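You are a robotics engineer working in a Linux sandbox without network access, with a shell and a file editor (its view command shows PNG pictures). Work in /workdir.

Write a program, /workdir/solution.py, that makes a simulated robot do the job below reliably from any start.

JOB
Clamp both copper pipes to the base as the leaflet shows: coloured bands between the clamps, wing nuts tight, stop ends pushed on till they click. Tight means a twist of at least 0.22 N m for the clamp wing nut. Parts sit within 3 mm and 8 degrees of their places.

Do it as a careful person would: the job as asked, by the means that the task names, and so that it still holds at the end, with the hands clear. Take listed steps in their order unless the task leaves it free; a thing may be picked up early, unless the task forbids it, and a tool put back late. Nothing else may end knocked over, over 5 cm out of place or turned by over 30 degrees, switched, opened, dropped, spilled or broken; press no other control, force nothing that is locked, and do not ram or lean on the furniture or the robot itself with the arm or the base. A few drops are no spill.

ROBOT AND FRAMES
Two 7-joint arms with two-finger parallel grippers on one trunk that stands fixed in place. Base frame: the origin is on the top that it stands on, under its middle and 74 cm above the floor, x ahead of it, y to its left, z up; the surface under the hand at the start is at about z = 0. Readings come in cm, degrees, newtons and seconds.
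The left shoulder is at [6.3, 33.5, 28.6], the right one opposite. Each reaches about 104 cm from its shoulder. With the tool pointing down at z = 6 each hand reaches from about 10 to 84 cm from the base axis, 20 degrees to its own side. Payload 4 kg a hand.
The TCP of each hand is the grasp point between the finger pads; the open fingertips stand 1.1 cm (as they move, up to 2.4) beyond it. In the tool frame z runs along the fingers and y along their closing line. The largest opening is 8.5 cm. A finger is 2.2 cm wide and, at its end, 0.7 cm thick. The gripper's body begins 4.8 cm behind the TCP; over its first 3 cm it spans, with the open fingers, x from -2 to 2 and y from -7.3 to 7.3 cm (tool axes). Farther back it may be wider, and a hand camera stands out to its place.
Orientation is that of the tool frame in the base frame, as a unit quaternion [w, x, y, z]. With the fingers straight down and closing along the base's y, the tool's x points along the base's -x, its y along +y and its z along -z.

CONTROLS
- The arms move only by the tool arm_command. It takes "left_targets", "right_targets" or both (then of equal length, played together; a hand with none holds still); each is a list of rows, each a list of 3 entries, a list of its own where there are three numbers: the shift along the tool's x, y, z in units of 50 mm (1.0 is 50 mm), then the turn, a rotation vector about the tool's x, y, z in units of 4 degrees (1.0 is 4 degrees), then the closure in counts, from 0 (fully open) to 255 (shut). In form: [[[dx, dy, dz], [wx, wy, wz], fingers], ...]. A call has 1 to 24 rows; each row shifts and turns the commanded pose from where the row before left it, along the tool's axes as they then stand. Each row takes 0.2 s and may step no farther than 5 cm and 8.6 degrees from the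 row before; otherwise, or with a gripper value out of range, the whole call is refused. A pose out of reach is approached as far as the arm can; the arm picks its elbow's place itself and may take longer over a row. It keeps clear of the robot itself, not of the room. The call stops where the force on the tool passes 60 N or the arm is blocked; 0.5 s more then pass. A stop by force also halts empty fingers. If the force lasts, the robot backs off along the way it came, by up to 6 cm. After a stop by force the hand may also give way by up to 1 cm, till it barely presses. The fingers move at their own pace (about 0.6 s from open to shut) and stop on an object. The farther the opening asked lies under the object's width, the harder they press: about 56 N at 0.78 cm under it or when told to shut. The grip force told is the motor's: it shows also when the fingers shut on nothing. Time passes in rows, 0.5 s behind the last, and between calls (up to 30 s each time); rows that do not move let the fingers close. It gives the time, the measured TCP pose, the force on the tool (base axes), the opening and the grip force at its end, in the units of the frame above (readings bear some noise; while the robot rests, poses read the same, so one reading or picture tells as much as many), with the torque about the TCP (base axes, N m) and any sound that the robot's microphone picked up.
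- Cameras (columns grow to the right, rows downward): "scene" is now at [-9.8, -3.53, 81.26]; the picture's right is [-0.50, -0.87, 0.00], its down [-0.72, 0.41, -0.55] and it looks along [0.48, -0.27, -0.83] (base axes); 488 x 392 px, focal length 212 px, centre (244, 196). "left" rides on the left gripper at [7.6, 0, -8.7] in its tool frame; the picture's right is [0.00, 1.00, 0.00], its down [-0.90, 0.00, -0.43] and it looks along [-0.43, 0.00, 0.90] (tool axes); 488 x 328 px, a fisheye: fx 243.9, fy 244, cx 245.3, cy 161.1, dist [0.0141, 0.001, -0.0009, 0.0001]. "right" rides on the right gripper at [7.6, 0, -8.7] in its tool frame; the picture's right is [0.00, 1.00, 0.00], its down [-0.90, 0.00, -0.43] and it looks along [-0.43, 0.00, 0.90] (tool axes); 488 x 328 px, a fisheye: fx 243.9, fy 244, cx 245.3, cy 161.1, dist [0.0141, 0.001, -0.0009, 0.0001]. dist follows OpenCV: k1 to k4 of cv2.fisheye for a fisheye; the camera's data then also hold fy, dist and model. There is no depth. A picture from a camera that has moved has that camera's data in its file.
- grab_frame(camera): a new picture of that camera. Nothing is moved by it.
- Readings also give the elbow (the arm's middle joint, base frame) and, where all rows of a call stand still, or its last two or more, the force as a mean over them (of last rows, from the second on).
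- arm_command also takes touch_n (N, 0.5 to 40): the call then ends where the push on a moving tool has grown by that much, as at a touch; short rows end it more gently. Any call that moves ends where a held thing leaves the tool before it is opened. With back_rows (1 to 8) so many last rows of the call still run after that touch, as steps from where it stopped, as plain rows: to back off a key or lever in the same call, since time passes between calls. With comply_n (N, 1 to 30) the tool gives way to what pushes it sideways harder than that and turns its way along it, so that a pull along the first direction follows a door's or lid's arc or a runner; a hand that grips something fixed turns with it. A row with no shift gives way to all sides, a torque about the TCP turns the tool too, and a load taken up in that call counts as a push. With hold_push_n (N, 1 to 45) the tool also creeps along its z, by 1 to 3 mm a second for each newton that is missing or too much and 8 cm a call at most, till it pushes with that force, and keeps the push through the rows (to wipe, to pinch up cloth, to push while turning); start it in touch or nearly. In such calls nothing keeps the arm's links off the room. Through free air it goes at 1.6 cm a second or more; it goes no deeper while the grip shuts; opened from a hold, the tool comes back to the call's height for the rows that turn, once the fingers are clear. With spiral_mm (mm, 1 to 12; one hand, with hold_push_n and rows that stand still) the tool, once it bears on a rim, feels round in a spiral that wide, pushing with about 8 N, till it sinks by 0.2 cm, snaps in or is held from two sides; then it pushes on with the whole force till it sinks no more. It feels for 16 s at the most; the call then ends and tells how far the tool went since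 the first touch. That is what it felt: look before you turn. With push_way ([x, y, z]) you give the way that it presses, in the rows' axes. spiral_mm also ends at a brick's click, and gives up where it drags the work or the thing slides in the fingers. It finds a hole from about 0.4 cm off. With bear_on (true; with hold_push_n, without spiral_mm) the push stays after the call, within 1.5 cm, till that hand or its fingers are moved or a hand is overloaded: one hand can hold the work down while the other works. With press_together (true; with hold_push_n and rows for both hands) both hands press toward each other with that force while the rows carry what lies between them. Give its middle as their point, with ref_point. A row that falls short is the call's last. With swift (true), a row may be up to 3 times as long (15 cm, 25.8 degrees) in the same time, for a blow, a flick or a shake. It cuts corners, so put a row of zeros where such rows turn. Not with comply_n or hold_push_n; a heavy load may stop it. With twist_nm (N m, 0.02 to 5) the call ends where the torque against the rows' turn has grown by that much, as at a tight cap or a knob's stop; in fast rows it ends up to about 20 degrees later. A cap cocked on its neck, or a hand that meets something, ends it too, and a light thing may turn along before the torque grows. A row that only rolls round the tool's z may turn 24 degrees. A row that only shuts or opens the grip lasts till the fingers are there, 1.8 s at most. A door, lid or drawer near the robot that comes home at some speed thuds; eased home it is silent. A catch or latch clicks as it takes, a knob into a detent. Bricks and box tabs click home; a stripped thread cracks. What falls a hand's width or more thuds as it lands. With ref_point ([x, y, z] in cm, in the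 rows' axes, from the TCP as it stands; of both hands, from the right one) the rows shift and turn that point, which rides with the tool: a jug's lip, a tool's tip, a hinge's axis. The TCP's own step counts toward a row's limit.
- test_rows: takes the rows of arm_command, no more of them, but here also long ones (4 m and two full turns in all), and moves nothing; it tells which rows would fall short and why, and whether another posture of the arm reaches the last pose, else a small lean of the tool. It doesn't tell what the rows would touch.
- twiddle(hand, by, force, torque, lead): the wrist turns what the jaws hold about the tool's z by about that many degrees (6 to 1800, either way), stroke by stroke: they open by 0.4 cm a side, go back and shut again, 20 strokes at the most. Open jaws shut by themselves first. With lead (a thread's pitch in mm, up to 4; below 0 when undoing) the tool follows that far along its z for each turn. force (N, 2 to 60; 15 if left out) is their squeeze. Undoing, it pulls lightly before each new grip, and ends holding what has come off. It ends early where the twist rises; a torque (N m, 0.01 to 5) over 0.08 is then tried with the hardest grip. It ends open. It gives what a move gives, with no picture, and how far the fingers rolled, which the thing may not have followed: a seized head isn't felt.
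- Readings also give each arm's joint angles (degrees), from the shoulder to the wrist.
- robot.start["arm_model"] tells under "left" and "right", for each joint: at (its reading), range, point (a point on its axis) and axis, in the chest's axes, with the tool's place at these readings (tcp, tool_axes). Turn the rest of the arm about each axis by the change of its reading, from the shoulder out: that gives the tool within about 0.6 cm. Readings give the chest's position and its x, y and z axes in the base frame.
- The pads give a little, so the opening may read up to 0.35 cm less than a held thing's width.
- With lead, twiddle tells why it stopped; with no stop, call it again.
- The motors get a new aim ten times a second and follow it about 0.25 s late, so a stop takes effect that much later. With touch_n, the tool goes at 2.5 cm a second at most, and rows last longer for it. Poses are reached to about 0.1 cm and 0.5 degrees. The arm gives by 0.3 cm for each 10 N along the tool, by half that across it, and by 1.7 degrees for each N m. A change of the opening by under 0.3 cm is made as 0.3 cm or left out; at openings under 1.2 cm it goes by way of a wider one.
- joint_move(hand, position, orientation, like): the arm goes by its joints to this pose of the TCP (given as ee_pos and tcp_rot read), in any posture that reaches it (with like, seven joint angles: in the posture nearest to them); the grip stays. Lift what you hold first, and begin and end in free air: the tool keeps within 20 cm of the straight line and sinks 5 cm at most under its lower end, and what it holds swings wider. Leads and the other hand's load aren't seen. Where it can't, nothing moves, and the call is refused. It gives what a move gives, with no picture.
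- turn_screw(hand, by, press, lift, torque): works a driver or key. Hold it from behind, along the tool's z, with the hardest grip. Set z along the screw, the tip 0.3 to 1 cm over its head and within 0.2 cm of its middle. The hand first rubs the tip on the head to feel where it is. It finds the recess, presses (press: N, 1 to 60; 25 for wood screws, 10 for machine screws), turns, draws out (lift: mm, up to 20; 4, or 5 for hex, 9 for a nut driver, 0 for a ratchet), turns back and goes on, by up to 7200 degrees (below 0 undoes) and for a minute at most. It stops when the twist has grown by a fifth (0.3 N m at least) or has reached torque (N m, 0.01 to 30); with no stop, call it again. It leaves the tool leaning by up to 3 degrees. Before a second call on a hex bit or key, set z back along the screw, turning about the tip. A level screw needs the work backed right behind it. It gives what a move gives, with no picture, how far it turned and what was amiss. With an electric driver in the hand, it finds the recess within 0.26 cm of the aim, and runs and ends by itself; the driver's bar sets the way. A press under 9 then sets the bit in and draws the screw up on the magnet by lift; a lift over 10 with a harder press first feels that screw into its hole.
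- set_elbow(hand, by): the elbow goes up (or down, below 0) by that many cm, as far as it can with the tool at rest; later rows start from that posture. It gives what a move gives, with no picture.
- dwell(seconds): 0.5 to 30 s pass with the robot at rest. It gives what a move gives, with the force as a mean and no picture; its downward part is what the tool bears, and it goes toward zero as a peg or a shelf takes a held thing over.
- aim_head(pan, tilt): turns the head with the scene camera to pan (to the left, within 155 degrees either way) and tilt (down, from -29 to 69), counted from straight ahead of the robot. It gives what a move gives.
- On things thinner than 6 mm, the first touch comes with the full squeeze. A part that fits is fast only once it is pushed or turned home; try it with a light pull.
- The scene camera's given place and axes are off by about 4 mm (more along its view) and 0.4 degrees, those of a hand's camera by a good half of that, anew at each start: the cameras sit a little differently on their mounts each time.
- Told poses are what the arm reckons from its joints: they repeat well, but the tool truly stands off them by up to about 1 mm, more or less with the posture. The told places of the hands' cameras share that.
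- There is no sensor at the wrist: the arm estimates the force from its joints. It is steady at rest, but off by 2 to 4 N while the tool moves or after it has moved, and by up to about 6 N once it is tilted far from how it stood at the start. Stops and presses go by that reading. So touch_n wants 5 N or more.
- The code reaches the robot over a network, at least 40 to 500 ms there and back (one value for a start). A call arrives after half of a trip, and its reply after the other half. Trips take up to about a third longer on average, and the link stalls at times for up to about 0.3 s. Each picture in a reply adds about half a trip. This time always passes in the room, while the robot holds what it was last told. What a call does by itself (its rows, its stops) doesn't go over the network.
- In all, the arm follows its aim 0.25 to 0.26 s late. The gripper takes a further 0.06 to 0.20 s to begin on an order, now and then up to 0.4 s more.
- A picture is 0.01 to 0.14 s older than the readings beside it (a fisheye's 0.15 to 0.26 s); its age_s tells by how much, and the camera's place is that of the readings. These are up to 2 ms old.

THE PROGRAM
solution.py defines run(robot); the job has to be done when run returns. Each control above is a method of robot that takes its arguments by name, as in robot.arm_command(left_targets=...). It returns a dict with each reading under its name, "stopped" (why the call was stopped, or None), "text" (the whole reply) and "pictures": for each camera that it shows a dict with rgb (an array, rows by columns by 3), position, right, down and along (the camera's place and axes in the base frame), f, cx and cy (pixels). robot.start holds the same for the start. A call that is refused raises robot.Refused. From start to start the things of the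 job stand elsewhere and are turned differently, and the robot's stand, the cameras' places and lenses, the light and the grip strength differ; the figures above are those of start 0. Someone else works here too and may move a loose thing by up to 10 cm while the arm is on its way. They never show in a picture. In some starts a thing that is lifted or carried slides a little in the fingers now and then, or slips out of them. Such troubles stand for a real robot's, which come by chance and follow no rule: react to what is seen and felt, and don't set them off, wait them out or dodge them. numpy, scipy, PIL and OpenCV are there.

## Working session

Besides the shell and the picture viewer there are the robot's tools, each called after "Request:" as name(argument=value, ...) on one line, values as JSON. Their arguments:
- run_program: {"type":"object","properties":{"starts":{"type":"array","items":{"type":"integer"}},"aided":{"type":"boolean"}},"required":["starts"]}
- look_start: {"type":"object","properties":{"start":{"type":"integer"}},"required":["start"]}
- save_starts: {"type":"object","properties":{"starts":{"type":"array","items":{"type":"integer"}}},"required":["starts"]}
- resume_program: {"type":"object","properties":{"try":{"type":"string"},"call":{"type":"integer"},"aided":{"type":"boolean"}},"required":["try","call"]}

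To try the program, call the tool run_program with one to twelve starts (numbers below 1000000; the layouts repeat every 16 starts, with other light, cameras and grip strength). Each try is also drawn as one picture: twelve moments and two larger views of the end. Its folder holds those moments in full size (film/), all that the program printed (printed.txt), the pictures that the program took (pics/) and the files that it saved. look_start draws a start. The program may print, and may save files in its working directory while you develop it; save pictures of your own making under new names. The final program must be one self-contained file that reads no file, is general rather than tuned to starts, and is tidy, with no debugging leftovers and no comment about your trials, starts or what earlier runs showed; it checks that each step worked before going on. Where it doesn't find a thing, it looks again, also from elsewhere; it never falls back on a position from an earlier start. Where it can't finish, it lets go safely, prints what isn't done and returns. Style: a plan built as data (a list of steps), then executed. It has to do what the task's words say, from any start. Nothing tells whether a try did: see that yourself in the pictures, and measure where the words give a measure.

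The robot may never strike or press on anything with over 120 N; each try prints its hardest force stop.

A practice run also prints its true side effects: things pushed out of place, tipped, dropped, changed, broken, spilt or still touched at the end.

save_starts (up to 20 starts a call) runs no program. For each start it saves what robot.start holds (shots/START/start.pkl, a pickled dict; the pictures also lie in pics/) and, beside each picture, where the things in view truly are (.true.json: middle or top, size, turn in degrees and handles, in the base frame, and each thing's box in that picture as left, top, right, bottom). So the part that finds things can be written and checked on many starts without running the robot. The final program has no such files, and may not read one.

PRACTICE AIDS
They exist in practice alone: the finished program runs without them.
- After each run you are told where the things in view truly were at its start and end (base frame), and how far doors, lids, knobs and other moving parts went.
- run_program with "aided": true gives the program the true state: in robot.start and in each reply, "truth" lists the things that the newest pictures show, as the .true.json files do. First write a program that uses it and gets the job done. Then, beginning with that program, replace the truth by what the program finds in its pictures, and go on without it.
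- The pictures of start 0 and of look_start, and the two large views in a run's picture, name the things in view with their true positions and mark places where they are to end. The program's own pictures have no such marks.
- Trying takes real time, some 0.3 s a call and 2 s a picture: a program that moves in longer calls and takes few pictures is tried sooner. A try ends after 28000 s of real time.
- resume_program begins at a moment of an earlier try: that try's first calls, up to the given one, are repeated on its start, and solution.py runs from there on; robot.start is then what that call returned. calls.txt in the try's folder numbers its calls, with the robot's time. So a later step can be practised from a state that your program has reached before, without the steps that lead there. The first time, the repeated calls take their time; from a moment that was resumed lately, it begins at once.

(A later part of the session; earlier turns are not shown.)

```bash
cd /workdir && cat src/e_arm.py
```

```text
# ---------------------------------------------------------------- arms and their room

class Mishap(Exception):
    """Something did not go as planned; the step may be tried again."""


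class Chain:
    """An arm's kinematics, for stacks of postures."""

    def __init__(self, model, chest):
        self.zero = np.array(model['at'], float)
        self.low, self.high = np.array(model['range'], float).T
        self.points = np.array(model['point']) + chest
        self.axes = unit(model['axis'])
        self.skews = np.array([np.cross(np.eye(3), axis) for axis in self.axes])
        self.tool = pose(np.array(model['tcp']) + chest, turn_of(np.transpose(model['tool_axes'])))
        self.spin = np.sign(self.axes[6] @ self.tool[:3, 2])

    def forward(self, postures):
        """The joints' points and axes and the tool's pose."""
        angles = np.radians(np.atleast_2d(postures) - self.zero)[:, :, None, None]
        frame = np.tile(np.eye(4), (len(angles), 1, 1))
        points, axes = np.empty((2, len(angles), 7, 3))
        for i, skew in enumerate(self.skews):
            rotation = frame[:, :3, :3]
            points[:, i], axes[:, i] = rotation @ self.points[i] + frame[:, :3, 3], rotation @ self.axes[i]
            rotation = rotation @ (np.eye(3) + np.sin(angles[:, i]) * skew + (1 - np.cos(angles[:, i])) * (skew @ skew))
            frame[:, :3, :3], frame[:, :3, 3] = rotation, points[:, i] - rotation @ self.points[i]
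        return points, axes, frame @ self.tool

    def solve(self, goals, postures, swing=1.0, rounds=8):
        """Postures near the given ones that reach the goals, and which of them do."""
        postures = np.array(postures, float)
        weights = np.array([1, 1, swing, 1, 1, 1, 1])[:, None]
        for _ in range(rounds):
            points, axes, tools = self.forward(postures)
            error = np.hstack([(goals[:, :3, 3] - tools[:, :3, 3]) / 30, np.radians(turn_of(goals @ inv(tools)))])
            rates = np.concatenate([np.cross(axes, tools[:, None, :3, 3] - points) / 30, axes], 2)
            damping = (1e-5 + 0.05 * length(error) ** 2)[:, None, None] * np.eye(6)
            matrix = np.swapaxes(rates, 1, 2) @ (rates * weights) + damping
            postures += np.degrees((rates * weights) @ np.linalg.solve(matrix, error[..., None]))[..., 0]
        return postures, length(error) < 2e-3

    def postures(self, goals):
        """Elbow-up postures for the goals, each with the index of its goal."""
        seeds = grid(range(len(goals)), (0, -25, 25, -50, 50, -80, 80), (-60, 60))
        index, swing, roll = seeds[:, 0].astype(int), seeds[:, 1], seeds[:, 2]
        goals = goals[index]
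        wrist = goals[:, :3, 3] - length(self.tool[:3, 3] - self.points[5]) * goals[:, :3, 2] - self.points[1]
        postures = np.tile([0.0, 35, 0, 100, 0, 50, 0], (len(goals), 1))
        postures[:, 0] = np.sign(self.axes[0, 2]) * np.degrees(np.arctan2(wrist[:, 1], wrist[:, 0])) + swing / 2
        postures[:, 2], postures[:, 4] = swing, roll
        rest = inv(self.forward(postures)[2]) @ goals
        postures[:, 6] = self.spin * np.degrees(np.arctan2(rest[:, 1, 0] - rest[:, 0, 1], rest[:, 0, 0] + rest[:, 1, 1]))
        postures, reached = self.solve(goals, postures, swing=0.02, rounds=22)
        flipped = postures * (1, 1, 1, 1, 1, -1, 1) + (0, 0, 0, 0, 180, 0, 180)
        postures, index = wrap(np.vstack([postures, flipped])), np.tile(index, 2)
        keep = np.flatnonzero(np.tile(reached, 2) & (self.margin(postures) > 3))
        keep = keep[np.unique(np.c_[index, postures[:, (2, 5)] // 12][keep], axis=0, return_index=True)[1]]
        return postures[keep], index[keep]

    def margin(self, postures):
        return np.minimum(postures - self.low, self.high - postures).min(-1)

    def spheres(self, postures, opening, load=()):
        """Centres and radii of spheres round the hand, its load, the forearm and (the last four) the upper arm."""
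        y, z = opening / 2, tip_reach(opening)
        hand = [(x, side * (y + 0.38), z - back, 0.4) for side in (-1, 1) for x in (-0.6, 0.6) for back in (0.4, 1.5, 2.6)]
        for side in (-1, 1):
            hand += [(0, side * (y + 1.4), z - 5, 1.6), (0, side * (2.3 + 0.7 * y), -5.4, 2.2), (5.5, side * 2.8, -15.5, 2.8)]
        hand += [(0, 0, -8.8, 4), (0, 0, -12, 4.2), (7.8, 0, -9.8, 2.4), (-4.6, 0, -13.5, 2.8), (0, 0, -17, 5), (0, 0, -23, 5)]
        hand = np.array(hand + list(load))
        points, _, tools = self.forward(postures)
        blend = np.array([[0, 0, 0, 1], [0, 1 / 3, 0, 2 / 3], [0, 2 / 3, 0, 1 / 3], [0, 1, 0, 0],
                          [0.2, 0.8, 0, 0], [0.4, 0.6, 0, 0], [0.58, 0.42, 0, 0]])
        centres = np.concatenate([apply(tools, hand[:, :3]), blend @ points[:, (1, 3, 4, 5)]], 1)
        return centres, np.r_[hand[:, 3], 6.2, 5.5, 5.5, 7, 6, 5.5, 5.5]


MAP = np.stack(np.meshgrid(np.arange(-20.0, 100), np.arange(-110.0, 111), [0.0], indexing='ij'), -1)[:, :, 0]
BULKY_HEIGHT = 7.0


def cell_of(points):
    cells = np.clip(np.round(points[..., :2] - MAP[0, 0, :2]), 0, np.subtract(MAP.shape[:2], 1)).astype(int)
    return cells[..., 0], cells[..., 1]


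def box(frame, low, high):
    low, high = np.array(low, float), np.array(high, float)
    return frame @ pose((low + high) / 2), (high - low) / 2


class Room:
    """What an arm has to keep clear of: boxes (pose, half size), bulky things on a map and the other arm's spheres."""

    def __init__(self, boxes, bulky, other):
        frames = inv(np.array([frame for frame, _ in boxes]))
        self.axes = frames[:, :3, :3].reshape(-1, 3).T
        self.origins = frames[:, :3, 3]
        self.halves = np.array([half for _, half in boxes])
        self.to_bulky = ndimage.distance_transform_edt(~bulky) - 0.5
        self.other = other

    def clearance(self, centres, radii):
        """The smallest gap for each posture's spheres."""
        beyond = np.abs((centres @ self.axes).reshape(centres.shape[:2] + (-1, 3)) + self.origins) - self.halves
        gaps = (length(np.maximum(beyond, 0)) + np.minimum(beyond.max(-1), 0)).min(-1)
        gaps = np.minimum(gaps, np.hypot(self.to_bulky[cell_of(centres)], np.maximum(centres[..., 2] - BULKY_HEIGHT, 0)))
        gaps = np.minimum(gaps, (length(centres[:, :, None] - self.other[0]) - self.other[1] - 2).min(-1))
        own = length(centres[:, :-7, None] - centres[:, None, -3:]) - radii[-3:] - 1
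        gaps[:, :-7] = np.minimum(gaps[:, :-7], own.min(-1))
        return (gaps - radii).min(1)


class Link:
    """The robot with its newest readings and what it has heard."""

    def __init__(self, robot):
        self.robot = robot
        self.readings = dict(robot.start)
        self.heard = ''

    def call(self, control, **arguments):
        reply = getattr(self.robot, control)(**arguments)
        self.readings.update(reply)
        self.heard += str(reply.get('heard') or '')
        return reply


class Arm:
    """One arm with its gripper and camera. `held` is the part in its fingers, posed in the tool frame."""

    def __init__(self, link, name):
        self.link, self.name = link, name
        self.chain = Chain(link.readings['arm_model'][name], np.array(link.readings['chest position']))
        self.side = np.sign(self.chain.points[0, 1])
        self.mount = np.eye(4)
        self.closure = 0
        self.held = self.grasp = None

    def read(self, what):
        return np.array(self.link.readings[f'{self.name}_{what}'], float)

    @property
    def tool(self):
        rotation = Rotation.from_quat(np.roll(self.read('tcp_rot'), -1))
        return pose(self.read('ee_pos'), np.degrees(rotation.as_rotvec()))

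    @property
    def joints(self):
        return self.read('joint angles')

    @property
    def opening(self):
        return float(self.read('opening'))

    def send(self, control, guarded=False, **arguments):
        """Give an order. Returns the reply; an unforeseen stop or a lost load is a mishap."""
        reply = self.link.call(control, **arguments)
        reason = reply.get('stopped')
        if reason and (not guarded or 'left the tool' in reason):
            raise Mishap(reason)
        return reply

    def play(self, steps, **guards):
        """Play steps (shift, turn) in the tool's axes, 0.2 s each. Returns the last reply."""
        rows = [[list(np.divide(shift, 5.0)), list(np.divide(turn, 4.0)), self.closure] for shift, turn in steps]
        for first in range(0, len(rows), 24):
            reply = self.send('arm_command', bool(guards), **{f'{self.name}_targets': rows[first:first + 24]}, **guards)
            if reply.get('stopped'):
                break
        return reply

    def move(self, goal, pace=2.5, rest=0, **guards):
        """Move the tool straight to the goal, `pace` cm a step at most."""
        change = inv(self.tool) @ goal
        shift, turn = change[:3, 3], turn_of(change)
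        count = int(max(length(shift) / pace, length(turn) / 7)) + 1
        steps = [(shift @ pose(turn=turn * i / count)[:3, :3] / count, turn / count) for i in range(count)]
        return self.play(steps + [(0 * X, 0 * X)] * rest, **guards)

    def touch(self, goal, force, pace=0.4):
        """Move toward the goal till something is touched. Tells whether something was."""
        return bool(self.move(goal, pace, touch_n=force).get('stopped'))

    def settle(self, goal, tolerance=0.04):
        """Move to the goal and correct what is left over."""
        for _ in range(5):
            self.move(goal, rest=2)
            distance, angle = apart(self.tool, goal)
            if distance < tolerance and angle < 0.6:
                return
        if distance > 0.3 or angle > 2:
            raise Mishap('the arm falls short of its aim')

    def grip(self, opening):
        self.closure = int(np.clip(round((8.5 - opening) * 30), 0, 255))
        self.play([(0 * X, 0 * X)])

    def wait(self, seconds):
        self.link.call('dwell', seconds=seconds)

    def look(self):
        self.wait(0.6)
        picture = self.link.call('grab_frame', camera=self.name)['pictures'][self.name]
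        return View(picture, self.tool, self.opening, self.mount)

    def ease(self, ways, room, openings, roll=0.0):
        """For each way (a pose to travel to, then poses to move through): its cost and the posture to begin with.

        `roll` is a turn about the tool's axis for which the wrist has to have room at the end.
        """
        ways, chain = np.array(ways), self.chain
        first, index = chain.postures(ways[:, 0])
        costs, best = np.full(len(ways), np.inf), np.zeros((len(ways), 7))
        if not len(first):
            return costs, best
        cost = np.abs(first) @ (0, 0, 0.3, 0, 0.2, 0, 0.05) + 0.15 * np.abs(first - self.joints).max(1) + 40 * (first[:, 5] < 0)
        postures, worst = first, np.zeros(len(first))
        for i in range(ways.shape[1]):
            postures, reached = chain.solve(ways[index, i], postures, rounds=6)
            margin = np.minimum(chain.margin(postures), np.abs(postures[:, (3, 5)]).min(1) - 5)
            margin = np.minimum(margin, chain.margin(postures + chain.spin * roll * np.eye(7)[6]))
            gap = np.min([room.clearance(*chain.spheres(postures, opening)) for opening in openings], 0)
            worst = np.maximum(worst, np.where(reached & (margin > 3) & (gap > 0), 4 * np.maximum(0, 18 - margin), np.inf))
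        for row in np.argsort(-(cost + worst)):
            costs[index[row]], best[index[row]] = cost[row] + worst[row], first[row]
        return costs, best

    def path(self, goal, room):
        """Postures from the present one to the goal, straight lines between which keep clear of the room."""
        start, chance = self.joints, np.random.default_rng(0)
        load = self.held.spheres() if self.held else ()

        def gaps(postures):
            return room.clearance(*self.chain.spheres(postures, self.opening, load))

        def free(route):
            counts = np.abs(np.diff(route, axis=0)).max(1) // 3 + 3
            postures = np.vstack([np.linspace(a, b, int(n)) for a, b, n in zip(route, route[1:], counts)])
            near_ends = np.minimum(ends[0] + np.abs(postures - start).max(1) / 25, ends[1] + np.abs(postures - goal).max(1) / 25)
            return self.chain.margin(postures[1:]).min() > 0 and (gaps(postures) > np.minimum(2.0, near_ends - 0.6)).all()

        ends = gaps(np.array([start, goal]))
        routes = [np.array([start, goal])]
        for size in np.linspace(0.2, 1.5, 400):
            vias = np.linspace(start, goal, chance.choice((3, 4)))
            vias[1:-1] += size * chance.normal((0, -10, 0, 0, 0, 0, 0), (20, 15, 10, 20, 15, 25, 40), vias[1:-1].shape)
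            routes.append(vias)
        for route in sorted(routes, key=lambda route: length(np.diff(route, axis=0)).sum()):
            if free(route):
                return route
        raise Mishap('no free way for the arm')

    def travel(self, goal, posture, room):
        """Go through free air to the goal, in the given posture."""
        if np.abs(posture - self.joints).max() < 6:
            self.move(goal)
            return
        route = self.path(posture, room)
        stops = [stop for a, b in zip(route, route[1:])
                 for stop in np.linspace(a, b, int(np.abs(b - a)[:6].max() / 45) + 2)[1:]]
        for stop, tool in zip(stops, [*self.chain.forward(stops)[2][:-1], goal]):
            self.swing(tool, stop)

    def swing(self, goal, posture):
        orientation = np.roll(Rotation.from_matrix(goal[:3, :3]).as_quat(), 1)
        try:
            self.send('joint_move', hand=self.name, position=goal[:3, 3].tolist(), orientation=orientation.tolist(),
                      like=posture.tolist())
        except self.link.robot.Refused as refusal:
            if np.abs(posture - self.joints).max() < 12:
                raise Mishap(str(refusal))
            middle = (posture + self.joints) / 2
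            self.swing(self.chain.forward(middle)[2][0], middle)
            self.swing(goal, posture)
```

```bash
cd /workdir && cat src/f_bench.py src/g_handle.py; cat dev/log.py
```

```text
# ---------------------------------------------------------------- what is known of the bench

FIXED = (0, 1)
SITE = np.array([5.0, 21.5])


class Bench:
    """The base with the parts fitted to it (posed in its frame), the loose parts and the bare table."""

    def __init__(self):
        self.base = None
        self.fitted = []
        self.loose = []
        self.bare = np.zeros(MAP.shape[:2], bool)
        self.fixtures = [box(np.eye(4), (-300, -300, -50), (300, 300, 0)), box(np.eye(4), (-4, -3, 6), (8, 3, 12.5)),
                         box(pose((-1, 0, 10), (0, -7, 0)), (-3.5, -3.5, 0), (3.5, 3.5, 80))]
        self.fixtures += [box(pose((*centre, 0), Z * angle), (-r, -r / 2, 0), (r, r / 2, height + 2))
                          for r, centre, height in COLUMNS for angle in (0, 45, 90, 135)]

    def assembly(self, but=None):
        """The base and what is on it, as (shape, pose)."""
        return [(BASE_SHAPE, self.base)] + [(part.kind.shape, self.base @ part.pose) for part in self.fitted if part is not but]

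    def within(self, points, half_size):
        """Whether the points lie over a rectangle about the base's middle."""
        return (np.abs(apply(inv(self.base), points)[..., :2]) < half_size).all(-1)

    def bulky(self):
        taken = ~self.bare
        if self.base is not None:
            taken &= ~self.within(MAP, (7.5, 11.5))
        return ndimage.binary_opening(taken, np.ones((7, 7)))

    def boxes(self, but=None, assembly=True):
        def around(part, frame):
            return box(frame @ part.pose, part.kind.shape.low - 0.2, part.kind.shape.high + 0.2)

        boxes = self.fixtures + [around(part, np.eye(4)) for part in self.loose if part is not but and part.score > 0.6]
        if assembly and self.base is not None:
            boxes += [box(self.base, (-5.9, -10.1, 0), (5.9, 10.1, BASE_TOP))]
            boxes += [box(self.base, (-0.5, y - 0.5, 0), (0.5, y + 0.5, STUD_TOP)) for y in (-STUD_Y, STUD_Y)]
            boxes += [around(part, self.base) for part in self.fitted]
        return boxes

    def note_fixtures(self):
        """Add the pipes' holders and the leaflet, which leans back behind the base, to what is kept clear of."""
        self.fixtures += [box(pose(part.centre * (1, 1, 0), Z * turn_of(part.pose)[2]), (-5.5, -2.4, 0), (10, 2.4, 1.1))
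                          for part in self.loose if part.kind in (RED_PIPE, BLUE_PIPE)]
        x, y = self.base[:2, 3]
        behind = self.bulky() & (MAP[..., 0] > x + 10) & (np.abs(MAP[..., 1] - y) < 11)
        columns = np.flatnonzero(behind.any(0))
        if len(columns) > 10:
            edge = MAP[behind.argmax(0)[columns], columns]
            slope, front = np.polyfit(edge[:, 1] - y, edge[:, 0], 1)
            foot = pose((front - 1, y, 0), Z * -np.degrees(np.arctan(slope)))
            self.fixtures.append(box(foot @ turned(y=35), (0, -33, 0), (20, 33, 34)))

    def notice(self, view, near, within):
        """Bring the map, and the list of loose parts within a distance of a place, up to date from a view."""
        finder = Finder(view, [(TRUNK_SHAPE, np.eye(4))] + self.assembly())

        def look_up(image, points):
            pixels = np.clip(np.round(view.project(points)).astype(int), 0, view.size - 1)
            return image[pixels[..., 1], pixels[..., 0]]

        wood = finder.seen & ~grown(finder.tones != WOOD, 1)
        self.bare |= look_up(wood, MAP) & (length(MAP - view.camera[:3, 3]) < 1.8 * view.camera[2, 3])
        self.loose = [part for part in self.loose if length(part.centre[:2] - near[:2]) > within
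                      or look_up(wood, (part.corners + part.corners.mean(0)) / 2).mean() < 0.8]
        found = finder.parts(LOOSE_KINDS, near, within)
        for part in found:
            rivals = [old for old in self.loose if length(old.corners.mean(0)[:2] - part.corners.mean(0)[:2]) < 2.4]
            if all(part.score > old.score - 0.05 for old in rivals):
                self.loose = [old for old in self.loose if old not in rivals] + [part]
        return found

    def measure_base(self, view, others=()):
        others = [*others, *self.assembly()[1:]]
        spread = (0.3, 0.3, 0.1, 0.4, 0.4, 2)
        near = [(0.6, 0.15)] * 2 + [FIXED] * 3 + [(3, 1)]
        wide = [(12, 0.6)] * 2 + [FIXED] * 3 + [(24, 4)]
        level = pose(self.base[:3, 3] * (1, 1, 0), Z * turn_of(self.base)[2])
        base, support = track(view, BASE_SHAPE, level, near, spread, others)
        if support < 0.7:
            base = track(view, BASE_SHAPE, level, wide, spread, others)[0]
            base, support = track(view, BASE_SHAPE, base, near, spread, others)
        if support < 0.7:
            raise Mishap('the base is not seen where it was')
        self.base = base

    def free_spots(self, part, shoulder):
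        """Places on the bare table, clear of the job's site and handy for an arm, the best first."""
        taken = (~self.bare & (length(MAP - part.centre) > 4)) | self.within(MAP, SITE + (2, 1))
        for other in self.loose:
            if other is not part:
                taken[cell_of(np.array(other.spheres()))] = True
        room = ndimage.distance_transform_edt(~taken)
        size = length(part.corners - part.centre).max()
        cost = (np.abs(length(MAP[..., :2] - shoulder[:2]) - 42) + 0.2 * length(MAP - self.base[:3, 3])
                - 3 * np.minimum(room, size + 7))
        cost[(room < size + 3) | (MAP[..., 0] < 15)] = np.inf
        spots = []
        while len(spots) < 2 and np.isfinite(cost.min()):
            spots.append(MAP[np.unravel_index(cost.argmin(), cost.shape)])
            cost[length(MAP - spots[-1]) < 12] = np.inf
        return spots


# ---------------------------------------------------------------- fetching and carrying parts

FACING_BACK = turned(x=180)
CARRY_HEIGHT = 10.0


@dataclass
class Move:
    """One pick and place: the part's pose as it is taken, and as it is let go.

    `rest` is the pose that it then comes to on the table, or None if it goes to its place on the base.
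    """
    arm: Arm
    grasp: Grasp
    start: np.ndarray
    posture: np.ndarray
    end: np.ndarray
    rest: np.ndarray = None


def gape(width):
    """The opening with which a thing of this width is approached and left."""
    return min(8.5, width + 1.4)


def viewpoint(tool):
    """Where the hand looks at a part from before it takes it."""
    return tool @ pose((1.5, 0, -8))


def overhead(tool, kind, frame):
    """The tool's pose when the part that it holds at `frame` has been lifted to the height for carrying."""
    return raised(tool, CARRY_HEIGHT - apply(frame, kind.shape.corners)[:, 2].min())


class Handler:
    """Moves the arms about the bench, finds parts and brings them to where they can be fitted."""

    def __init__(self, robot):
        self.link = Link(robot)
        self.arms = [Arm(self.link, name) for name in ('left', 'right')]
        self.bench = Bench()
        self.last_seen = None
        self.parking = {}
        for arm in self.arms:
            tool = pose((28, 62 * arm.side, 30)) @ FACING_BACK
            postures = arm.chain.postures(tool[None])[0]
            self.parking[arm] = tool, postures[np.abs(postures[:, (2, 4)]).sum(1).argmin()]

    def other(self, arm):
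        return self.arms[1 - self.arms.index(arm)]

    def room(self, arm, parked=False, **choice):
        """The arm's room, with the other arm as it stands or as it will when parked."""
        other = self.other(arm)
        centres, radii = other.chain.spheres(self.parking[other][1] if parked else other.joints, 8.5)
        return Room(self.bench.boxes(**choice), self.bench.bulky(), (centres[0], radii))

    def park(self, arm):
        if length(arm.tool[:3, 3] - self.parking[arm][0][:3, 3]) > 3:
            arm.travel(*self.parking[arm], self.room(arm))

    def go(self, arm, ways, opening=None, roll=0.0, bias=0.0):
        """Travel to the beginning of the easiest of the ways; returns its index."""
        costs, postures = arm.ease(ways, self.room(arm, assembly=False), [opening or arm.opening], roll)
        best = np.argmin(costs + bias)
        if np.isinf(costs[best]):
            raise Mishap(f'a place is out of reach of the {arm.name} arm')
        arm.travel(ways[best][0], postures[best], self.room(arm))
        return best

    def handiest(self, ways):
        """The arm that does best on these ways, with the other one parked."""
        arm = min(self.arms, key=lambda arm: arm.ease(ways, self.room(arm, True, assembly=False), [8.5])[0].min()
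                  + 0.5 * length(ways[0][0][:3, 3] - arm.chain.points[1]))
        self.park(self.other(arm))
        return arm

    # ---- looking

    def survey(self, arm, round_):
        """Views of one arm's half of the bench; each round takes them from elsewhere."""
        self.park(self.other(arm))
        arm.grip(8.5)
        stations = ((22, 60), (27, 36), (25, 12), (45, 12), (45, 36), (42, 60))
        shift, height, heading = (((0, 0), 30, 0), ((5, -10), 22, 90), ((2, 8), 24, -90))[round_]
        for x, y in np.add(stations, shift):
            try:
                self.go(arm, [[pose((x, y * arm.side, height), Z * heading * arm.side) @ FACING_BACK]])
            except Mishap:
                continue
            yield arm.look()

    def take_in(self, view):
        return self.bench.notice(view, view.on_level(view.centre - (0, 50), 0), 0.75 * view.camera[2, 3])

    def calibrate(self, arm):
        """Find how the hand's camera sits, from views of the base between which only the wrist rolls."""
        self.park(self.other(arm))
        self.go(arm, [[pose(self.bench.base[:3, 3] + 15 * Z) @ FACING_BACK]])
        tool, posture, views = arm.tool, arm.joints, []
        for roll in np.array([110, 0, -110]) * (1 if posture[6] > 0 else -1):
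            arm.swing(tool @ turned(z=arm.chain.spin * (roll - posture[6])), np.r_[posture[:6], roll])
            views.append(arm.look())
        self.bench.measure_base(views[1])
        base = self.bench.base
        for reaches in ((10, 7, 4), (3, 2, 1.5), (1.5, 1.5)):
            outlines = [Outline(view, BASE_SHAPE, base) for view in views]
            change = fit(outlines, base, (1, 1, 0.05, 0.5, 0.5, 3, 0.3, 0.3, 1, 0.5, 0.5, 0.1), reaches=reaches)
            base, mount = nudged(base, change), inv(views[0].told) @ views[0].camera @ pose(change[6:9], change[9:])
            for view in views:
                view.camera = view.told @ mount
        if min(outline.support(base) for outline in outlines) < 0.7:
            raise Mishap('the views of the base do not agree')
        arm.mount, self.bench.base = mount, base

    def look_around(self):
        """Find the base, set the cameras right by it and list the loose parts."""
        for round_ in range(3):
            views = [(arm, view) for arm in self.arms for view in self.survey(arm, round_)]
            bases = [base for _, view in views for base in Finder(view).parts([BASE], view.camera[:3, 3], 45)]
            if any(base.score > 0.75 for base in bases):
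                break
        else:
            raise Mishap('the base is not to be found')
        self.bench = Bench()
        self.bench.base = max(bases, key=lambda base: base.score).pose
        for arm in self.arms[::-1]:
            self.calibrate(arm)
        for arm, view in views:
            view.camera = view.told @ arm.mount
            self.take_in(view)
        self.bench.note_fixtures()

    def search(self, kind):
        """Look for a loose part of this kind: about where one was last seen, then all over the bench."""
        def views():
            if self.last_seen is not None:
                for heading in (0, 120, -120):
                    ways = [[pose((*self.last_seen[:2], 20), Z * (heading + change)) @ FACING_BACK @ pose(X * -3)]
                            for change in (0, 30, -30)]
                    try:
                        arm = self.handiest(ways)
                        arm.grip(8.5)
                        self.go(arm, ways)
                    except Mishap:
                        continue
                    yield arm.look()
            for round_, arm in itertools.product(range(3), self.arms):
                yield from self.survey(arm, round_)

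        for view in views():
            if any(part.kind is kind and part.score > 0.55 for part in self.take_in(view)):
                return
        raise Mishap(f'no {kind.name} is to be found')

    # ---- planning

    def holds(self, kind, frames, way, but, step=None):
        """Cost and posture of holding a part at each of the frames, by arm and grasp.

        `way` makes the tool's poses from its pose at the part and the part's.
        """
        costs = np.full((len(frames), 2, len(kind.grasps)), np.inf)
        postures = np.zeros(costs.shape + (7,))
        rooms = [self.room(arm, True, but=but, assembly=step is None) for arm in self.arms]
        for width in {grasp.width for grasp in kind.grasps}:
            pairs = [(f, g) for f, frame in enumerate(frames) for g, grasp in enumerate(kind.grasps)
                     if grasp.width == width and (frame @ grasp.tool)[2, 2] < (-0.8 if step else -0.55)
                     and (grasp.final or not step)]
            if not pairs:
                continue
            tools = np.array([frames[f] @ kind.grasps[g].tool for f, g in pairs])
            ways = [way(tool, frames[f]) for tool, (f, _) in zip(tools, pairs)]
            f, g = np.transpose(pairs)
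            for a, (arm, room) in enumerate(zip(self.arms, rooms)):
                cost, postures[f, a, g] = arm.ease(ways, room, (width, gape(width)), step.roll if step else 0)
                costs[f, a, g] = cost + 0.5 * length(tools[:, :3, 3] - arm.chain.points[1])
                if step:
                    costs[f, a, g] += step.blindness(tools, self.bench.base)
        return costs, postures

    def plan(self, part, step=None, staged=True):
        """The first move that brings the part toward the step's place (without a step: to a free spot), and its cost."""
        kind = part.kind

        def taking(frames):
            frames = [frame @ symmetry for frame in frames for symmetry in kind.symmetries]
            costs, postures = self.holds(kind, frames, lambda tool, at: [viewpoint(tool), tool, overhead(tool, kind, at)], part)
            return (costs + [grasp.penalty for grasp in kind.grasps]).reshape(-1, len(kind.symmetries), *costs.shape[1:]), postures

        def first_move(ends, rests, remaining):
            total = start[0][:, None] + remaining[None]
            s, e, a, g = np.unravel_index(total.argmin(), total.shape)
            return Move(self.arms[a], kind.grasps[g], part.pose @ kind.symmetries[s], postures[s, a, g], ends[e], rests[e]), total.min()

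        start, postures = taking([part.pose])
        if np.isinf(start.min()):
            return None, np.inf
        places, placing = [], np.zeros((0,) + start.shape[2:])
        best = None, np.inf
        if step:
            places = [self.bench.base @ place for place in step.places]
            placing = self.holds(kind, places, lambda tool, at: step.way(tool, at, self.bench.base), part, step)[0]
            best = first_move(places, [None] * len(places), placing)
            if best[1] < 300 or not staged:
                return best

        stances = [(rest, rest) for rest in (kind.rests if step else [part.nearest_rest()])] + list(kind.tipping)
        arms = sorted(self.arms, key=lambda arm: start[0, :, self.arms.index(arm)].min())
        spots = [self.bench.free_spots(part, arm.chain.points[1]) for arm in arms]
        for spot in [spot for pair in itertools.zip_longest(*spots) for spot in pair if spot is not None]:
            stages = [(pose(spot, Z * heading) @ stance, pose(spot, Z * heading) @ rest)
                      for heading in range(0, 360, 45) for stance, rest in stances]
            ends, rests = zip(*stages)
            leaving = self.holds(kind, ends, lambda tool, at: [overhead(tool, kind, at), tool], part)[0] + 150
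            remaining = leaving
            if step:
                retaking, remaining = taking(rests)[0].min(1), leaving + np.inf
                for _ in range(3):
                    onward = np.concatenate([placing, remaining]).min(0)
                    remaining = leaving + (retaking + onward).min((1, 2), keepdims=True)
            best = min(best, first_move(ends, rests, remaining), key=lambda pair: pair[1])
            if np.isfinite(best[1]):
                break
        return best

    def choose(self, step):
        """The loose part that is best for the step."""
        for _ in range(2):
            parts = sorted((part for part in self.bench.loose if part.kind is step.kind), key=lambda part: -part.score)[:5]
            if not parts:
                self.search(step.kind)
                continue
            if len(parts) == 1:
                return parts[0]
            height = (self.bench.base @ step.places[0])[2, :3]

            def cost(part):
                direct = self.plan(part, step, staged=False)[1]
                return (min(direct, 400) + 600 * max(0, 0.75 - part.score) + 100 * length(part.pose[2, :3] - height) * (direct > 400)
                        - 60 * self.bench.within(part.corners, SITE).any())
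            return min(parts, key=cost)
        raise Mishap(f'no {step.kind.name} is to be found')

    # ---- moving parts

    def inspect(self, arm, part):
        """Look at a part from close by; returns it as it is now."""
        bench, self.last_seen = self.bench, part.centre
        view = arm.look()
        bench.loose = [other for other in bench.loose if other is not part]
        found = [new for new in bench.notice(view, part.centre, 14) if new.kind is part.kind]
        if not found:
            raise Mishap(f'the {part.kind.name} is not where it was')
        part = min(found, key=lambda new: length(new.centre - part.centre))
        bench.loose = [other for other in bench.loose if length(other.centre - part.centre) > 1.5] + [part]
        return part

    def take(self, part, step=None):
        """Take a loose part and lift it. Returns the move for which it was taken."""
        looked_from = None
        for _ in range(6):
            move, cost = self.plan(part, step)
            if np.isinf(cost):
                ways = [[pose(part.centre + 13 * Z, Z * heading) @ turned(y=lean) @ DOWN]
                        for heading in range(0, 360, 45) for lean in (0, 25)]
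                if looked_from is not None:
                    part.score = min(part.score, 0.61)
                    raise Mishap(f'the {part.kind.name} cannot be taken as it lies')
                arm = self.handiest(ways)
                self.go(arm, ways)
            else:
                arm, tool = move.arm, move.start @ move.grasp.tool
                self.park(self.other(arm))
                arm.grip(gape(move.grasp.width))
                arm.travel(viewpoint(tool), move.posture, self.room(arm))
                if looked_from is not None and np.less(apart(looked_from, viewpoint(tool)), (2, 15)).all():
                    self.grab(arm, part, move.start, move.grasp)
                    return move
            looked_from, part = arm.tool, self.inspect(arm, part)
        raise Mishap(f'the {part.kind.name} looks different each time')

    def grab(self, arm, part, frame, grasp):
        tool = frame @ grasp.tool
        arm.move(tool @ pose(Z * -3.5))
        if arm.touch(tool, 12, pace=0.5):
            raise Mishap(f'the fingers met something on their way to the {part.kind.name}')
        arm.settle(tool, 0.07)
        arm.grip(grasp.width - 0.9)
        if not -0.45 < arm.opening - grasp.width < 0.25:
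            raise Mishap(f'the fingers did not close on the {part.kind.name} as they should')
        arm.held, arm.grasp = Part(part.kind, inv(arm.tool) @ frame), grasp
        self.bench.loose = [other for other in self.bench.loose if other is not part]
        arm.move(overhead(tool, part.kind, frame))

    def measure_held(self, arm, view):
        """Find how the part sits in the fingers now."""
        held = arm.held
        slide = 2.4 if held.kind.shape.high[0] > 8 else 1.0
        ranges = [(slide, 0.12), FIXED, (1.0, 0.12), FIXED, (20, 4), FIXED]
        frame, support = track(view, held.kind.shape, view.tool @ held.pose, ranges, (0.2, 0.1, 0.2, 1, 3, 1), axes=view.tool)
        if support < 0.5:
            raise Mishap(f'the {held.kind.name} is not seen in the fingers as it should be')
        held.pose = inv(view.tool) @ frame

    def set_down(self, arm, ends, rests):
        """Put the held part on the table at the easiest of these poses."""
        kind, width = arm.held.kind, arm.grasp.width
        tools = [end @ inv(arm.held.pose) for end in ends]
        best = self.go(arm, [[overhead(tool, kind, end), raised(tool, 0.5)] for tool, end in zip(tools, ends)], gape(width))
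        arm.move(raised(tools[best], 2))
        arm.touch(raised(tools[best], -0.4), 6, pace=0.25)
        self.let_go(arm, gape(width))
        self.bench.loose.append(Part(kind, rests[best], 0.7))
        return self.bench.loose[-1]

    def let_go(self, arm, opening):
        arm.held = None
        arm.grip(opening)
        arm.move(raised(arm.tool, 8))

    def recover(self):
        """After a mishap: put down what is still held, open the hands and lift them clear."""
        for arm in self.arms:
            if arm.held:
                self.last_seen = arm.tool[:3, 3]
                if arm.opening < arm.grasp.width - 0.6:
                    arm.held = None
            try:
                if not arm.held and arm.tool[2, 3] < 12:
                    arm.grip(min(8.5, arm.opening + 1.2))
                arm.touch(raised(arm.tool, max(0.1, 14 - arm.tool[2, 3])), 25, pace=0.5)
                if arm.held:
                    part = Part(arm.held.kind, arm.tool @ arm.held.pose)
                    rest = part.nearest_rest()
                    ends = [pose(spot, Z * heading) @ rest for spot in self.bench.free_spots(part, arm.chain.points[1])
                            for heading in range(0, 360, 30)]
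                    if ends:
                        self.set_down(arm, ends, ends)
            except Mishap:
                pass
            if arm.held:
                arm.touch(raised(arm.tool, -arm.tool[2, 3]), 6)
                self.let_go(arm, gape(arm.grasp.width))


# ---- development only: logging
import pickle, time, sys
LOG = []; TAG = ['']; OUT = open('trace.txt', 'w')
def trace(*a):
    print(*a, file=OUT); OUT.flush()
def rnd(v, n=2): return np.round(np.asarray(v, float), n).tolist()
_call = Link.call
def logged_call(self, control, **k):
    try: r = _call(self, control, **k)
    except Exception as e:
        trace('   REFUSED', control, str(e)[:200]); raise
    self.n = getattr(self, 'n', 0) + 1
    if control == 'grab_frame':
        h = k['camera']; R = self.readings
        LOG.append(dict(tag=TAG[0], hand=h, n=self.n, pic=r['pictures'][h], truth=r.get('truth'), **{q: R.get(h + '_' + q) for q in ('ee_pos', 'tcp_rot', 'opening', 'joint angles')}))
    if r.get('stopped') or r.get('heard'): trace('   call', self.n, control, r.get('t'), r.get('stopped'), r.get('heard'))
    return r
Link.call = logged_call
def save_log(): pickle.dump(LOG, open('log.pkl', 'wb'))
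```

```bash
cd /workdir && cat dev/d1.py dev/fake.py dev/t5.py dev/ov.py; ls runs shots 2>/dev/null; cat dev/k0.py
```

```text
I4 = np.eye(4)
def run(robot):
    link = Link(robot); arms = [Arm(link, h) for h in ('left', 'right')]
    fixed = [box(I4, (-200, -200, -50), (200, 200, 0)), box(I4, (-5.5, -5.5, 0), (5.5, 5.5, 8)), box(I4, (-4, -2.8, 6), (8, 2.8, 12)), box(pose((-1, 0, 10), (0, -7, 0)), (-3.5, -3.5, 0), (3.5, 3.5, 80))]
    fixed += [box(pose((6, s * 33, 0)), (-4.8, -4.8, 0), (4.8, 4.8, 33)) for s in (-1, 1)]
    def go(a, Ts, low=7):
        o = arms[1 - arms.index(a)]; c, r = o.chain.spheres(o.joints, 8.5)
        room = Room(fixed + [box(I4, (-200, -200, 0), (200, 200, low))], (c[0], r))
        cost, Q = a.ease([[T] for T in Ts], room, [8.5]); i = cost.argmin()
        if cost[i] > 1e4: trace('unreachable', TAG[0]); return None
        try: a.travel(Ts[i], Q[i], room)
        except Mishap as m: trace('mishap', m); return None
        return Ts[i]
    park = lambda a: go(a, [pose((28, 62 * a.side, 30)) @ turned(x=180)])
    park(arms[1]); TAG[0] = 'survey'; things = []
    def note():
        for t in LOG[-1]['truth']:
            if not any(t['name'] == u['name'] and length(np.subtract(t['centre'], u['centre'])) < 1 for u in things): things.append(t)
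    for a in arms:
        for x, y in ((45, 12), (45, 36), (42, 60), (22, 60), (27, 36), (25, 12)):
            if go(a, [pose((x, y * a.side, 30)) @ turned(x=180)]) is not None: a.look(); note()
        park(a)
    B = [t for t in things if t['name'].endswith('base')][0]['centre']
    L = [t for t in things if 'leaflet' in t['name']][0]
    fixed.append(box(pose((L['centre'][0] - 11, L['centre'][1], 0), (0, 36, 0)), (0, -26, 0), (20, 26, 34)))
    for a in arms:
        TAG[0] = 'cal'; T = go(a, [pose((B[0], B[1], 15)) @ turned(x=180)]); q = a.joints
        for j7 in (-110, 0, 110) if q[6] < 0 else (110, 0, -110):
            G = T @ turned(z=a.chain.spin * (j7 - q[6])); a.swing(G, np.r_[q[:6], j7]); a.look()
        for t in things:
            c = np.array(t['centre']); n = t['name']
            far = Room(fixed, (np.array([[0, 0, 500.]]), np.ones(1)))
            if arms[int(np.argmin([b.ease([[pose((c[0], c[1], 10.5)) @ turned(x=180)]], far, [8.5])[0][0] + abs(c[1] - 33 * b.side) for b in arms]))] is not a: continue
            TAG[0] = n
            if 'nut' in n or 'stop' in n or 'plate' in n or 'shell' in n or 'banded' in n:
                yaw = t['yaw'] + 90 * ('nut' in n)
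                Ts = [pose((c[0], c[1], 10.5), (0, 0, yaw + d)) @ DOWN for d in (0, 180)]
                for option in ([[T] for T in Ts] if 'stop' in n or 'nut' in n else [Ts]):
                    if go(a, option, 6) is not None: a.look()
        park(a)
    pickle.dump(things, open('things.pkl', 'wb')); save_log(); print(link.readings['t'], len(things))
import sys, pickle, numpy as np, json, os
from scipy.spatial.transform import Rotation
import importlib.util
os.chdir('/tmp')
spec=importlib.util.spec_from_file_location('sol','/workdir/solution.py'); sol=importlib.util.module_from_spec(spec); sys.modules['sol']=sol; spec.loader.exec_module(sol)
class Fake:
    class Refused(Exception): pass
    def __init__(s,start):
        s.start=pickle.load(open(f'/workdir/shots/{start}/start.pkl','rb')); s.r=dict(s.start); s.r['text']=''
        s.ch={h:sol.Chain(s.start['arm_model'][h],np.array(s.start['chest position'])) for h in('left','right')}
        s.q={h:np.array(s.start[h+'_joint angles']) for h in s.ch}; s.t=0
        s.truth=json.load(open(f'/workdir/shots/{start}/pics/000_scene.true.json'))['things']+[dict(name='base',centre=[33,-18,0])]
    def out(s):
        s.r=dict(s.r); s.r['t']=round(s.t,1)
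        for h in s.ch:
            T=s.ch[h].forward(s.q[h])[2][0]; x,y,z,w=Rotation.from_matrix(T[:3,:3]).as_quat()
            s.r.update({h+'_ee_pos':T[:3,3].round(2).tolist(),h+'_tcp_rot':[w,x,y,z],h+'_joint angles':s.q[h].tolist()})
        return s.r
    def joint_move(s,hand,position,orientation,like):
        s.t+=np.abs(np.array(like)-s.q[hand]).max()/16; s.q[hand]=np.array(like); print(hand,np.round(position),np.round(like)); return s.out()
    def dwell(s,seconds): s.t+=seconds; return s.out()
    def grab_frame(s,camera): return {'pictures':s.start['pictures'],'truth':s.truth}
sol.run(Fake(int(sys.argv[1])))
import sys, time, glob, json; sys.path.insert(0,'dev')
from ov import *
S=load('a_geometry','b_shapes','c_view','d_find'); globals().update(S)
def logview(l,m=np.eye(4)):
    T=pose(l['ee_pos'],np.degrees(Rotation.from_quat(np.roll(l['tcp_rot'],-1)).as_rotvec())); return View(l['pic'],T,l['opening'],m)
NAMES={'clamp shell':SHELL,'clamp cover plate':PLATE,'red banded pipe':RED_PIPE,'blue banded pipe':BLUE_PIPE,'clamp wing nut':NUT,'pipe stop end':CAP,'clamp base':BASE}
def true_pose(t):
    n=t['name']; c=np.array(t['centre'],float); yaw=t['yaw']; tilt=t['tilt']
    if 'shell' in n or 'plate' in n: return pose(c,(0,0,yaw))@turned(y=tilt)
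    if 'nut' in n: return pose(c,(0,0,yaw+90))@turned(y=-tilt)@pose((0,0,-1.1))
    if 'stop' in n: return pose(c,(0,0,yaw))
    if 'red b' in n: return pose(c,(0,0,yaw+180))@pose((-2.1,0,0))
    if 'blue b' in n: return pose(c,(0,0,yaw))@pose((-2.1,0,0))
    if 'base' in n: return pose(c*[1,1,0],(0,0,yaw+90))
ROBOT=Shape(*[[prism(circle(r,c),0,h,GREY)] for r,c,h in ((4.9,(6,33),34),(4.9,(6,-33),34),(5.6,(0,0),9))],[prism(grid((-6,8),(-3,3)),6,13,DARK)])
def judge(p,things):
    T=[t for t in things if NAMES.get(t['name']) is p.kind]
    if not T: return 99,0
    t=min(T,key=lambda t:length(true_pose(t)[:2,3]-p.centre[:2])); P=true_pose(t)
    syms=p.kind.symmetries+([turned(z=180)@s for s in p.kind.symmetries] if p.kind is CAP else [])
    return length(P[:3,3]-p.centre),min(apart(P@s,p.pose)[1] for s in syms)
if __name__=='__main__':
    MM=pickle.load(open('dev/mm.pkl','rb'))
    for s in map(int,sys.argv[1:]):
        L=pickle.load(open(f'runs/026_start{s}/log.pkl','rb')); things=pickle.load(open(f'runs/026_start{s}/things.pkl','rb')); t0=time.time(); ok={}; caps=[]
        B=true_pose([t for t in things if t['name']=='clamp base'][0])
        for i,l in enumerate(L):
            v=logview(l,MM[s][l['hand']]); out=[]
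            if l['tag']=='survey': P=Finder(v,[(ROBOT,np.eye(4))]).parts([BASE],v.camera[:3,3]-X*10,35)+Finder(v,[(ROBOT,np.eye(4)),(BASE_SHAPE,B)]).parts(LOOSE_KINDS,v.camera[:3,3]-X*10,28)
            elif l['tag']=='cal': continue
            else: P=Finder(v,[(ROBOT,np.eye(4)),(BASE_SHAPE,B)]).parts(LOOSE_KINDS,v.tool[:3,3],5)
            for p in P:
                d,a=judge(p,things); n=p.kind.name.split()[-1][:4]
                if d>.8 or a>15: print(' **',s,i,n,'%.2f %.2f/%.0f'%(p.score,d,a),end='')
                else: ok.setdefault((l['tag']=='survey',n),[]).append((p.score,d,a))
                if p.kind is CAP: caps.append((round(p.centre[1]),int(np.degrees(np.arctan2(p.pose[1,0],p.pose[0,0]))),l['tag'][0]))
            if l['tag']!='survey' and not P: print(' MISSED',i,l['tag'],end='')
        print('\n',s,'caps',sorted(caps)); print({k[1]+'SC'[1-k[0]]:(len(v),round(min(x[0] for x in v),2).item(),round(max(x[1] for x in v),2).item()) for k,v in ok.items()})
# overlay helpers for development
import sys, pickle, re, numpy as np, cv2
def load(*names):
    g = {}
    exec(compile(''.join(open(f'/workdir/src/{n}.py').read() for n in names), 'src', 'exec'), g)
    return g
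def reading(txt, key): return eval(re.search(key + r': (.*)', txt).group(1))
def tool_of(S, txt, h):
    from scipy.spatial.transform import Rotation
    w, x, y, z = reading(txt, h + '_tcp_rot'); T = np.eye(4); T[:3, :3] = Rotation.from_quat([x, y, z, w]).as_matrix(); T[:3, 3] = reading(txt, h + '_ee_pos'); return T
def dots(rgb, uv, sc=4, box=None, col=(255, 0, 255), pad=10, label=''):
    c = (uv.min(0) + uv.max(0)) / 2
    size = np.array(box) if box else (uv.max(0) - uv.min(0) + 2 * pad).astype(int)
    lo = (c - size / 2).astype(int)
    im = cv2.warpAffine(rgb[..., ::-1].copy(), np.array([[sc, 0, -lo[0] * sc], [0, sc, -lo[1] * sc]], float), tuple(int(a) for a in size * sc), flags=cv2.INTER_CUBIC)
    for q in (uv - lo) * sc: cv2.circle(im, (int(q[0] * 16), int(q[1] * 16)), 13, col, -1, cv2.LINE_AA, 4)
    im = im[::-1, ::-1].copy(); cv2.putText(im, label, (2, 12), 0, .42, (0, 0, 0), 3); cv2.putText(im, label, (2, 12), 0, .42, (0, 255, 255), 1)
    return im
def sheet(path, ims, cols):
    H = max(i.shape[0] for i in ims); W = max(i.shape[1] for i in ims)
    ims = [np.pad(i, ((0, H - i.shape[0]), (0, W - i.shape[1]), (0, 0))) for i in ims]
    while len(ims) % cols: ims.append(ims[0] * 0)
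    cv2.imwrite(path, np.vstack([np.hstack(ims[i:i + cols]) for i in range(0, len(ims), cols)]))
runs:
002_start12
003_start0
004_start0
005_start0
005_start1
005_start3
005_start6
006_start0
007_start0
008_start0
009_start0
010_start0
011_start0
012_start0
013_start0
014_start0
015_start0
016_start0
017_start0
018_start0
019_start0
020_start0
021_start0
022_start0
023_start0
024_start0
025_start2
025_start4
025_start5
025_start7
025_start8
026_start13
026_start17
026_start22
026_start3
026_start9

shots:
0
1
10
11
12
13
14
15
2
3
4
5
6
7
8
9
import numpy as np, cv2, pickle, time
from scipy.spatial.transform import Rotation

X, Y, Z = np.eye(3)
DOWN = np.diag([-1.0, 1.0, -1.0])
def unit(v):
    v = np.asarray(v, float)
    return v / (np.linalg.norm(v, axis=-1, keepdims=True) + 1e-12)
def turn(vector):
    return Rotation.from_rotvec(np.radians(vector)).as_matrix()
def turn_of(matrix):
    return np.degrees(Rotation.from_matrix(matrix).as_rotvec())
def pose(position=(0, 0, 0), rotation=np.eye(3)):
    T = np.eye(4); T[:3, :3] = rotation; T[:3, 3] = position
    return T
def shifted(T, offset):
    return pose(offset) @ T
def wrap(a, period=360.0):
    return (a + period / 2) % period - period / 2

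class Chain:
    def __init__(self, model, chest):
        self.zero = np.array(model['at'], float)
        self.low, self.high = np.array(model['range'], float).T
        self.points = np.array(model['point']) + chest
        self.axes = unit(model['axis'])
        self.tool = pose(np.array(model['tcp']) + chest, Rotation.from_matrix(np.array(model['tool_axes']).T).as_matrix())
        self.skew = np.array([np.cross(np.eye(3), a) for a in self.axes])
        self.wrist = np.linalg.norm(self.tool[:3, 3] - self.points[5])
    def forward(self, q):
        q = np.radians(np.atleast_2d(q) - self.zero)
        n = len(q)
        R, t = np.tile(np.eye(3), (n, 1, 1)), np.zeros((n, 3))
        points, axes = np.empty((n, 7, 3)), np.empty((n, 7, 3))
        for i, K in enumerate(self.skew):
            points[:, i], axes[:, i] = R @ self.points[i] + t, R @ self.axes[i]
            R = R @ (np.eye(3) + np.sin(q[:, i, None, None]) * K + (1 - np.cos(q[:, i, None, None])) * (K @ K))
            t = points[:, i] - R @ self.points[i]
        T = np.tile(np.eye(4), (n, 1, 1))
        T[:, :3, :3], T[:, :3, 3] = R @ self.tool[:3, :3], R @ self.tool[:3, 3] + t
        return points, axes, T
    def solve(self, goals, q, hold=0.0, rounds=20):
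        q = np.array(q, float)
        goals = np.broadcast_to(goals, (len(q), 4, 4))
        weight = np.ones(7); weight[2] = 1 - hold
        for _ in range(rounds + 1):
            points, axes, T = self.forward(q)
            error = np.hstack([(goals[:, :3, 3] - T[:, :3, 3]) / 30, Rotation.from_matrix(goals[:, :3, :3] @ T[:, :3, :3].transpose(0, 2, 1)).as_rotvec()])
            size = np.linalg.norm(error, axis=1)
            if _ == rounds or size.max() < 1e-4:
                break
            J = np.concatenate([np.cross(axes, T[:, None, :3, 3] - points) / 30, axes], 2)
            Jw = J * weight[:, None]
            A = J.transpose(0, 2, 1) @ Jw + (1e-5 + 0.05 * size ** 2)[:, None, None] * np.eye(6)
            q += np.degrees((Jw @ np.linalg.solve(A, error[..., None]))[..., 0])
        return q, size < 2e-3
    def postures(self, goal, swings=(0, -35, 35)):
        wrist = goal[:3, 3] - self.wrist * goal[:3, 2] - self.points[1]
        side = np.sign(self.axes[0][2])
        heading = side * np.degrees(np.arctan2(wrist[1], wrist[0]))
        q = np.array([[heading + s / 2, 35, s, 100, j5, 50, 0] for s in swings for j5 in (-60, 60)], float)
        T = self.forward(q)[2]
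        spin = np.sign(self.axes[6] @ self.tool[:3, 2])
        M = T[:, :3, :3].transpose(0, 2, 1) @ goal[:3, :3]
        q[:, 6] = spin * np.degrees(np.arctan2(M[:, 1, 0] - M[:, 0, 1], M[:, 0, 0] + M[:, 1, 1]))
        q, ok = self.solve(goal, q, hold=0.98, rounds=30)
        q = q[ok]
        flipped = q * [1, 1, 1, 1, 1, -1, 1] + [0, 0, 0, 0, 180, 0, 180]
        q = wrap(np.vstack([q, flipped]))
        return q[self.margin(q) > 0]
    def margin(self, q):
        return np.minimum(q - self.low, self.high - q).min(-1)

class Bot:
    def __init__(s, robot):
        s.r = robot; s.last = robot.start; s.g = {'left': 0, 'right': 0}; s.log = []
        s.ch = {h: Chain(robot.start.get('arm_model', MODEL0)[h], np.array(CHEST0)) for h in s.g}
        s.aim = {h: s.pose(h) for h in s.g}
    def pose(s, h):
        w, x, y, z = s.last[h + '_tcp_rot']
        return pose(s.last[h + '_ee_pos'], Rotation.from_quat([x, y, z, w]).as_matrix())
    def q(s, h): return np.array(s.last[h + '_joint angles'])
    def call(s, name, **k):
        s.last = getattr(s.r, name)(**k)
        if 'heard' in s.last['text']: print('HEARD', name, s.last['t'], s.last.get('heard'), [l for l in s.last['text'].split('\n') if 'heard' in l])
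        return s.last
    def say(s, h, tag='', T=None):
        P = s.pose(h); r = s.last
        e = '' if T is None else ('err', np.round(P[:3, 3] - T[:3, 3], 2).tolist(), round(np.linalg.norm(turn_of(P[:3, :3].T @ T[:3, :3])), 1))
        extra = [l for l in r['text'].split('\n') if not l.startswith(('left', 'right', 't:', 'chest', 'head'))]
        print(tag, h[0], r['t'], r[h + '_ee_pos'], *e, 'F', r[h + '_wrist_force'], r[h + '_ft_torque'], 'o', r[h + '_opening'], r[h + '_grasp_force'], np.round(s.q(h)).astype(int).tolist(), extra or '')
    def move(s, h, T, g=None, step=4.0, ang=8.0, still=0, tag='mv', **k):
        if g is not None: s.g[h] = g
        A = s.aim[h]; d = T[:3, 3] - A[:3, 3]; w = turn_of(A[:3, :3].T @ T[:3, :3])
        n = int(max(1, np.ceil(np.linalg.norm(d) / step), np.ceil(np.linalg.norm(w) / ang)))
        rows = [[((A[:3, :3] @ turn(w * i / n)).T @ d / n / 5).tolist(), (w / n / 4).tolist(), int(s.g[h])] for i in range(n)]
        rows += [[[0, 0, 0], [0, 0, 0], int(s.g[h])]] * still
        s.aim[h] = T
        for i in range(0, len(rows), 24):
            s.call('arm_command', **{h + '_targets': rows[i:i + 24]}, **k)
            if s.last['stopped']: s.aim[h] = s.pose(h); break
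        if tag: s.say(h, tag, T)
        return s.last
    def grip(s, h, g):
        s.g[h] = g
        s.call('arm_command', **{h + '_targets': [[[0, 0, 0], [0, 0, 0], int(g)]]}); s.say(h, 'grip')
    def jump(s, h, T, q=None):
        c = s.ch[h]
        if q is None:
            Q = c.postures(T); q = Q[np.argmin(np.abs(Q[:, 2]) + np.abs(Q[:, 4]) * .5 + 3 * np.maximum(0, 25 - c.margin(Q)))]
        x, y, z, w = Rotation.from_matrix(T[:3, :3]).as_quat()
        try: s.call('joint_move', hand=h, position=T[:3, 3].tolist(), orientation=[w, x, y, z], like=[float(v) for v in q])
        except s.r.Refused:
            if np.abs(q - s.q(h)).max() < 10: raise
            print('halving'); m = (q + s.q(h)) / 2; s.jump(h, c.forward(m)[2][0], m); return s.jump(h, T, q)
        s.aim[h] = T; s.say(h, 'jump' + str(np.round(q).astype(int).tolist()), T)
    def exact(s, h, T, n=4):
        for i in range(n):
            s.move(h, s.aim[h] if i else T, still=2, tag='') if i == 0 else None
            P = s.pose(h); e = T[:3, 3] - P[:3, 3]
            if np.linalg.norm(e) < .05: break
            s.move(h, shifted(s.aim[h], e * .8), still=2, tag='')
        s.say(h, 'exact%d' % i, T)
    def grab(s, cam, tag='', wait=.8):
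        if wait: s.call('dwell', seconds=wait)
        r = s.r.grab_frame(camera=cam)
        if 'heard' in r.get('text', ''): print('HEARD grab', r['text'])
        s.log.append((tag, cam, r['pictures'][cam], s.last['text'], r.get('truth')))
        return r
    def save(s):
        pickle.dump(s.log, open('log.pkl', 'wb'))
def truth(r, name):
    return [(t['centre'], t['yaw'], t['tilt']) for t in r.get('truth') or [] if name in t['name']]
def az(d): return np.array([np.cos(np.radians(d)), np.sin(np.radians(d)), 0])
def reach(opening):
    return np.interp(opening, [0, 1.8, 3.5, 5.2, 7.0, 8.52], [2.43, 2.43, 2.33, 2.05, 1.6, 1.1])
def counts(opening):
    return int(round(np.clip((8.52 - opening) * 30, 0, 255)))
def frame(z, x):
    z = unit(z); x = unit(x - z * (x @ z))
    return np.stack([x, np.cross(z, x), z], 1)
def tool(tip, z, x, opening):
    return pose(np.array(tip, float) - unit(z) * reach(opening), frame(z, x))
CAM = np.array([7.6, 0, -8.7]); CAMZ = np.array([-.4309, 0, .9024])
def looking(target, R, d):
    return pose(np.array(target, float) - R @ (CAM + CAMZ * d), R)
def back(T, d): return shifted(T, -T[:3, 2] * d)
def up(T, d): return shifted(T, Z * d)
def cs(a): return np.cos(np.radians(a)), np.sin(np.radians(a))
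def show(r, *names):
    for t in r.get('truth') or []:
        if any(n in t['name'] for n in names): print('   ', t['name'], t['centre'], t['yaw'], t['tilt'], {k: v for k, v in t.items() if k not in ('name', 'centre', 'yaw', 'tilt', 'size', 'box', 'foot_top_z')} or '')
```

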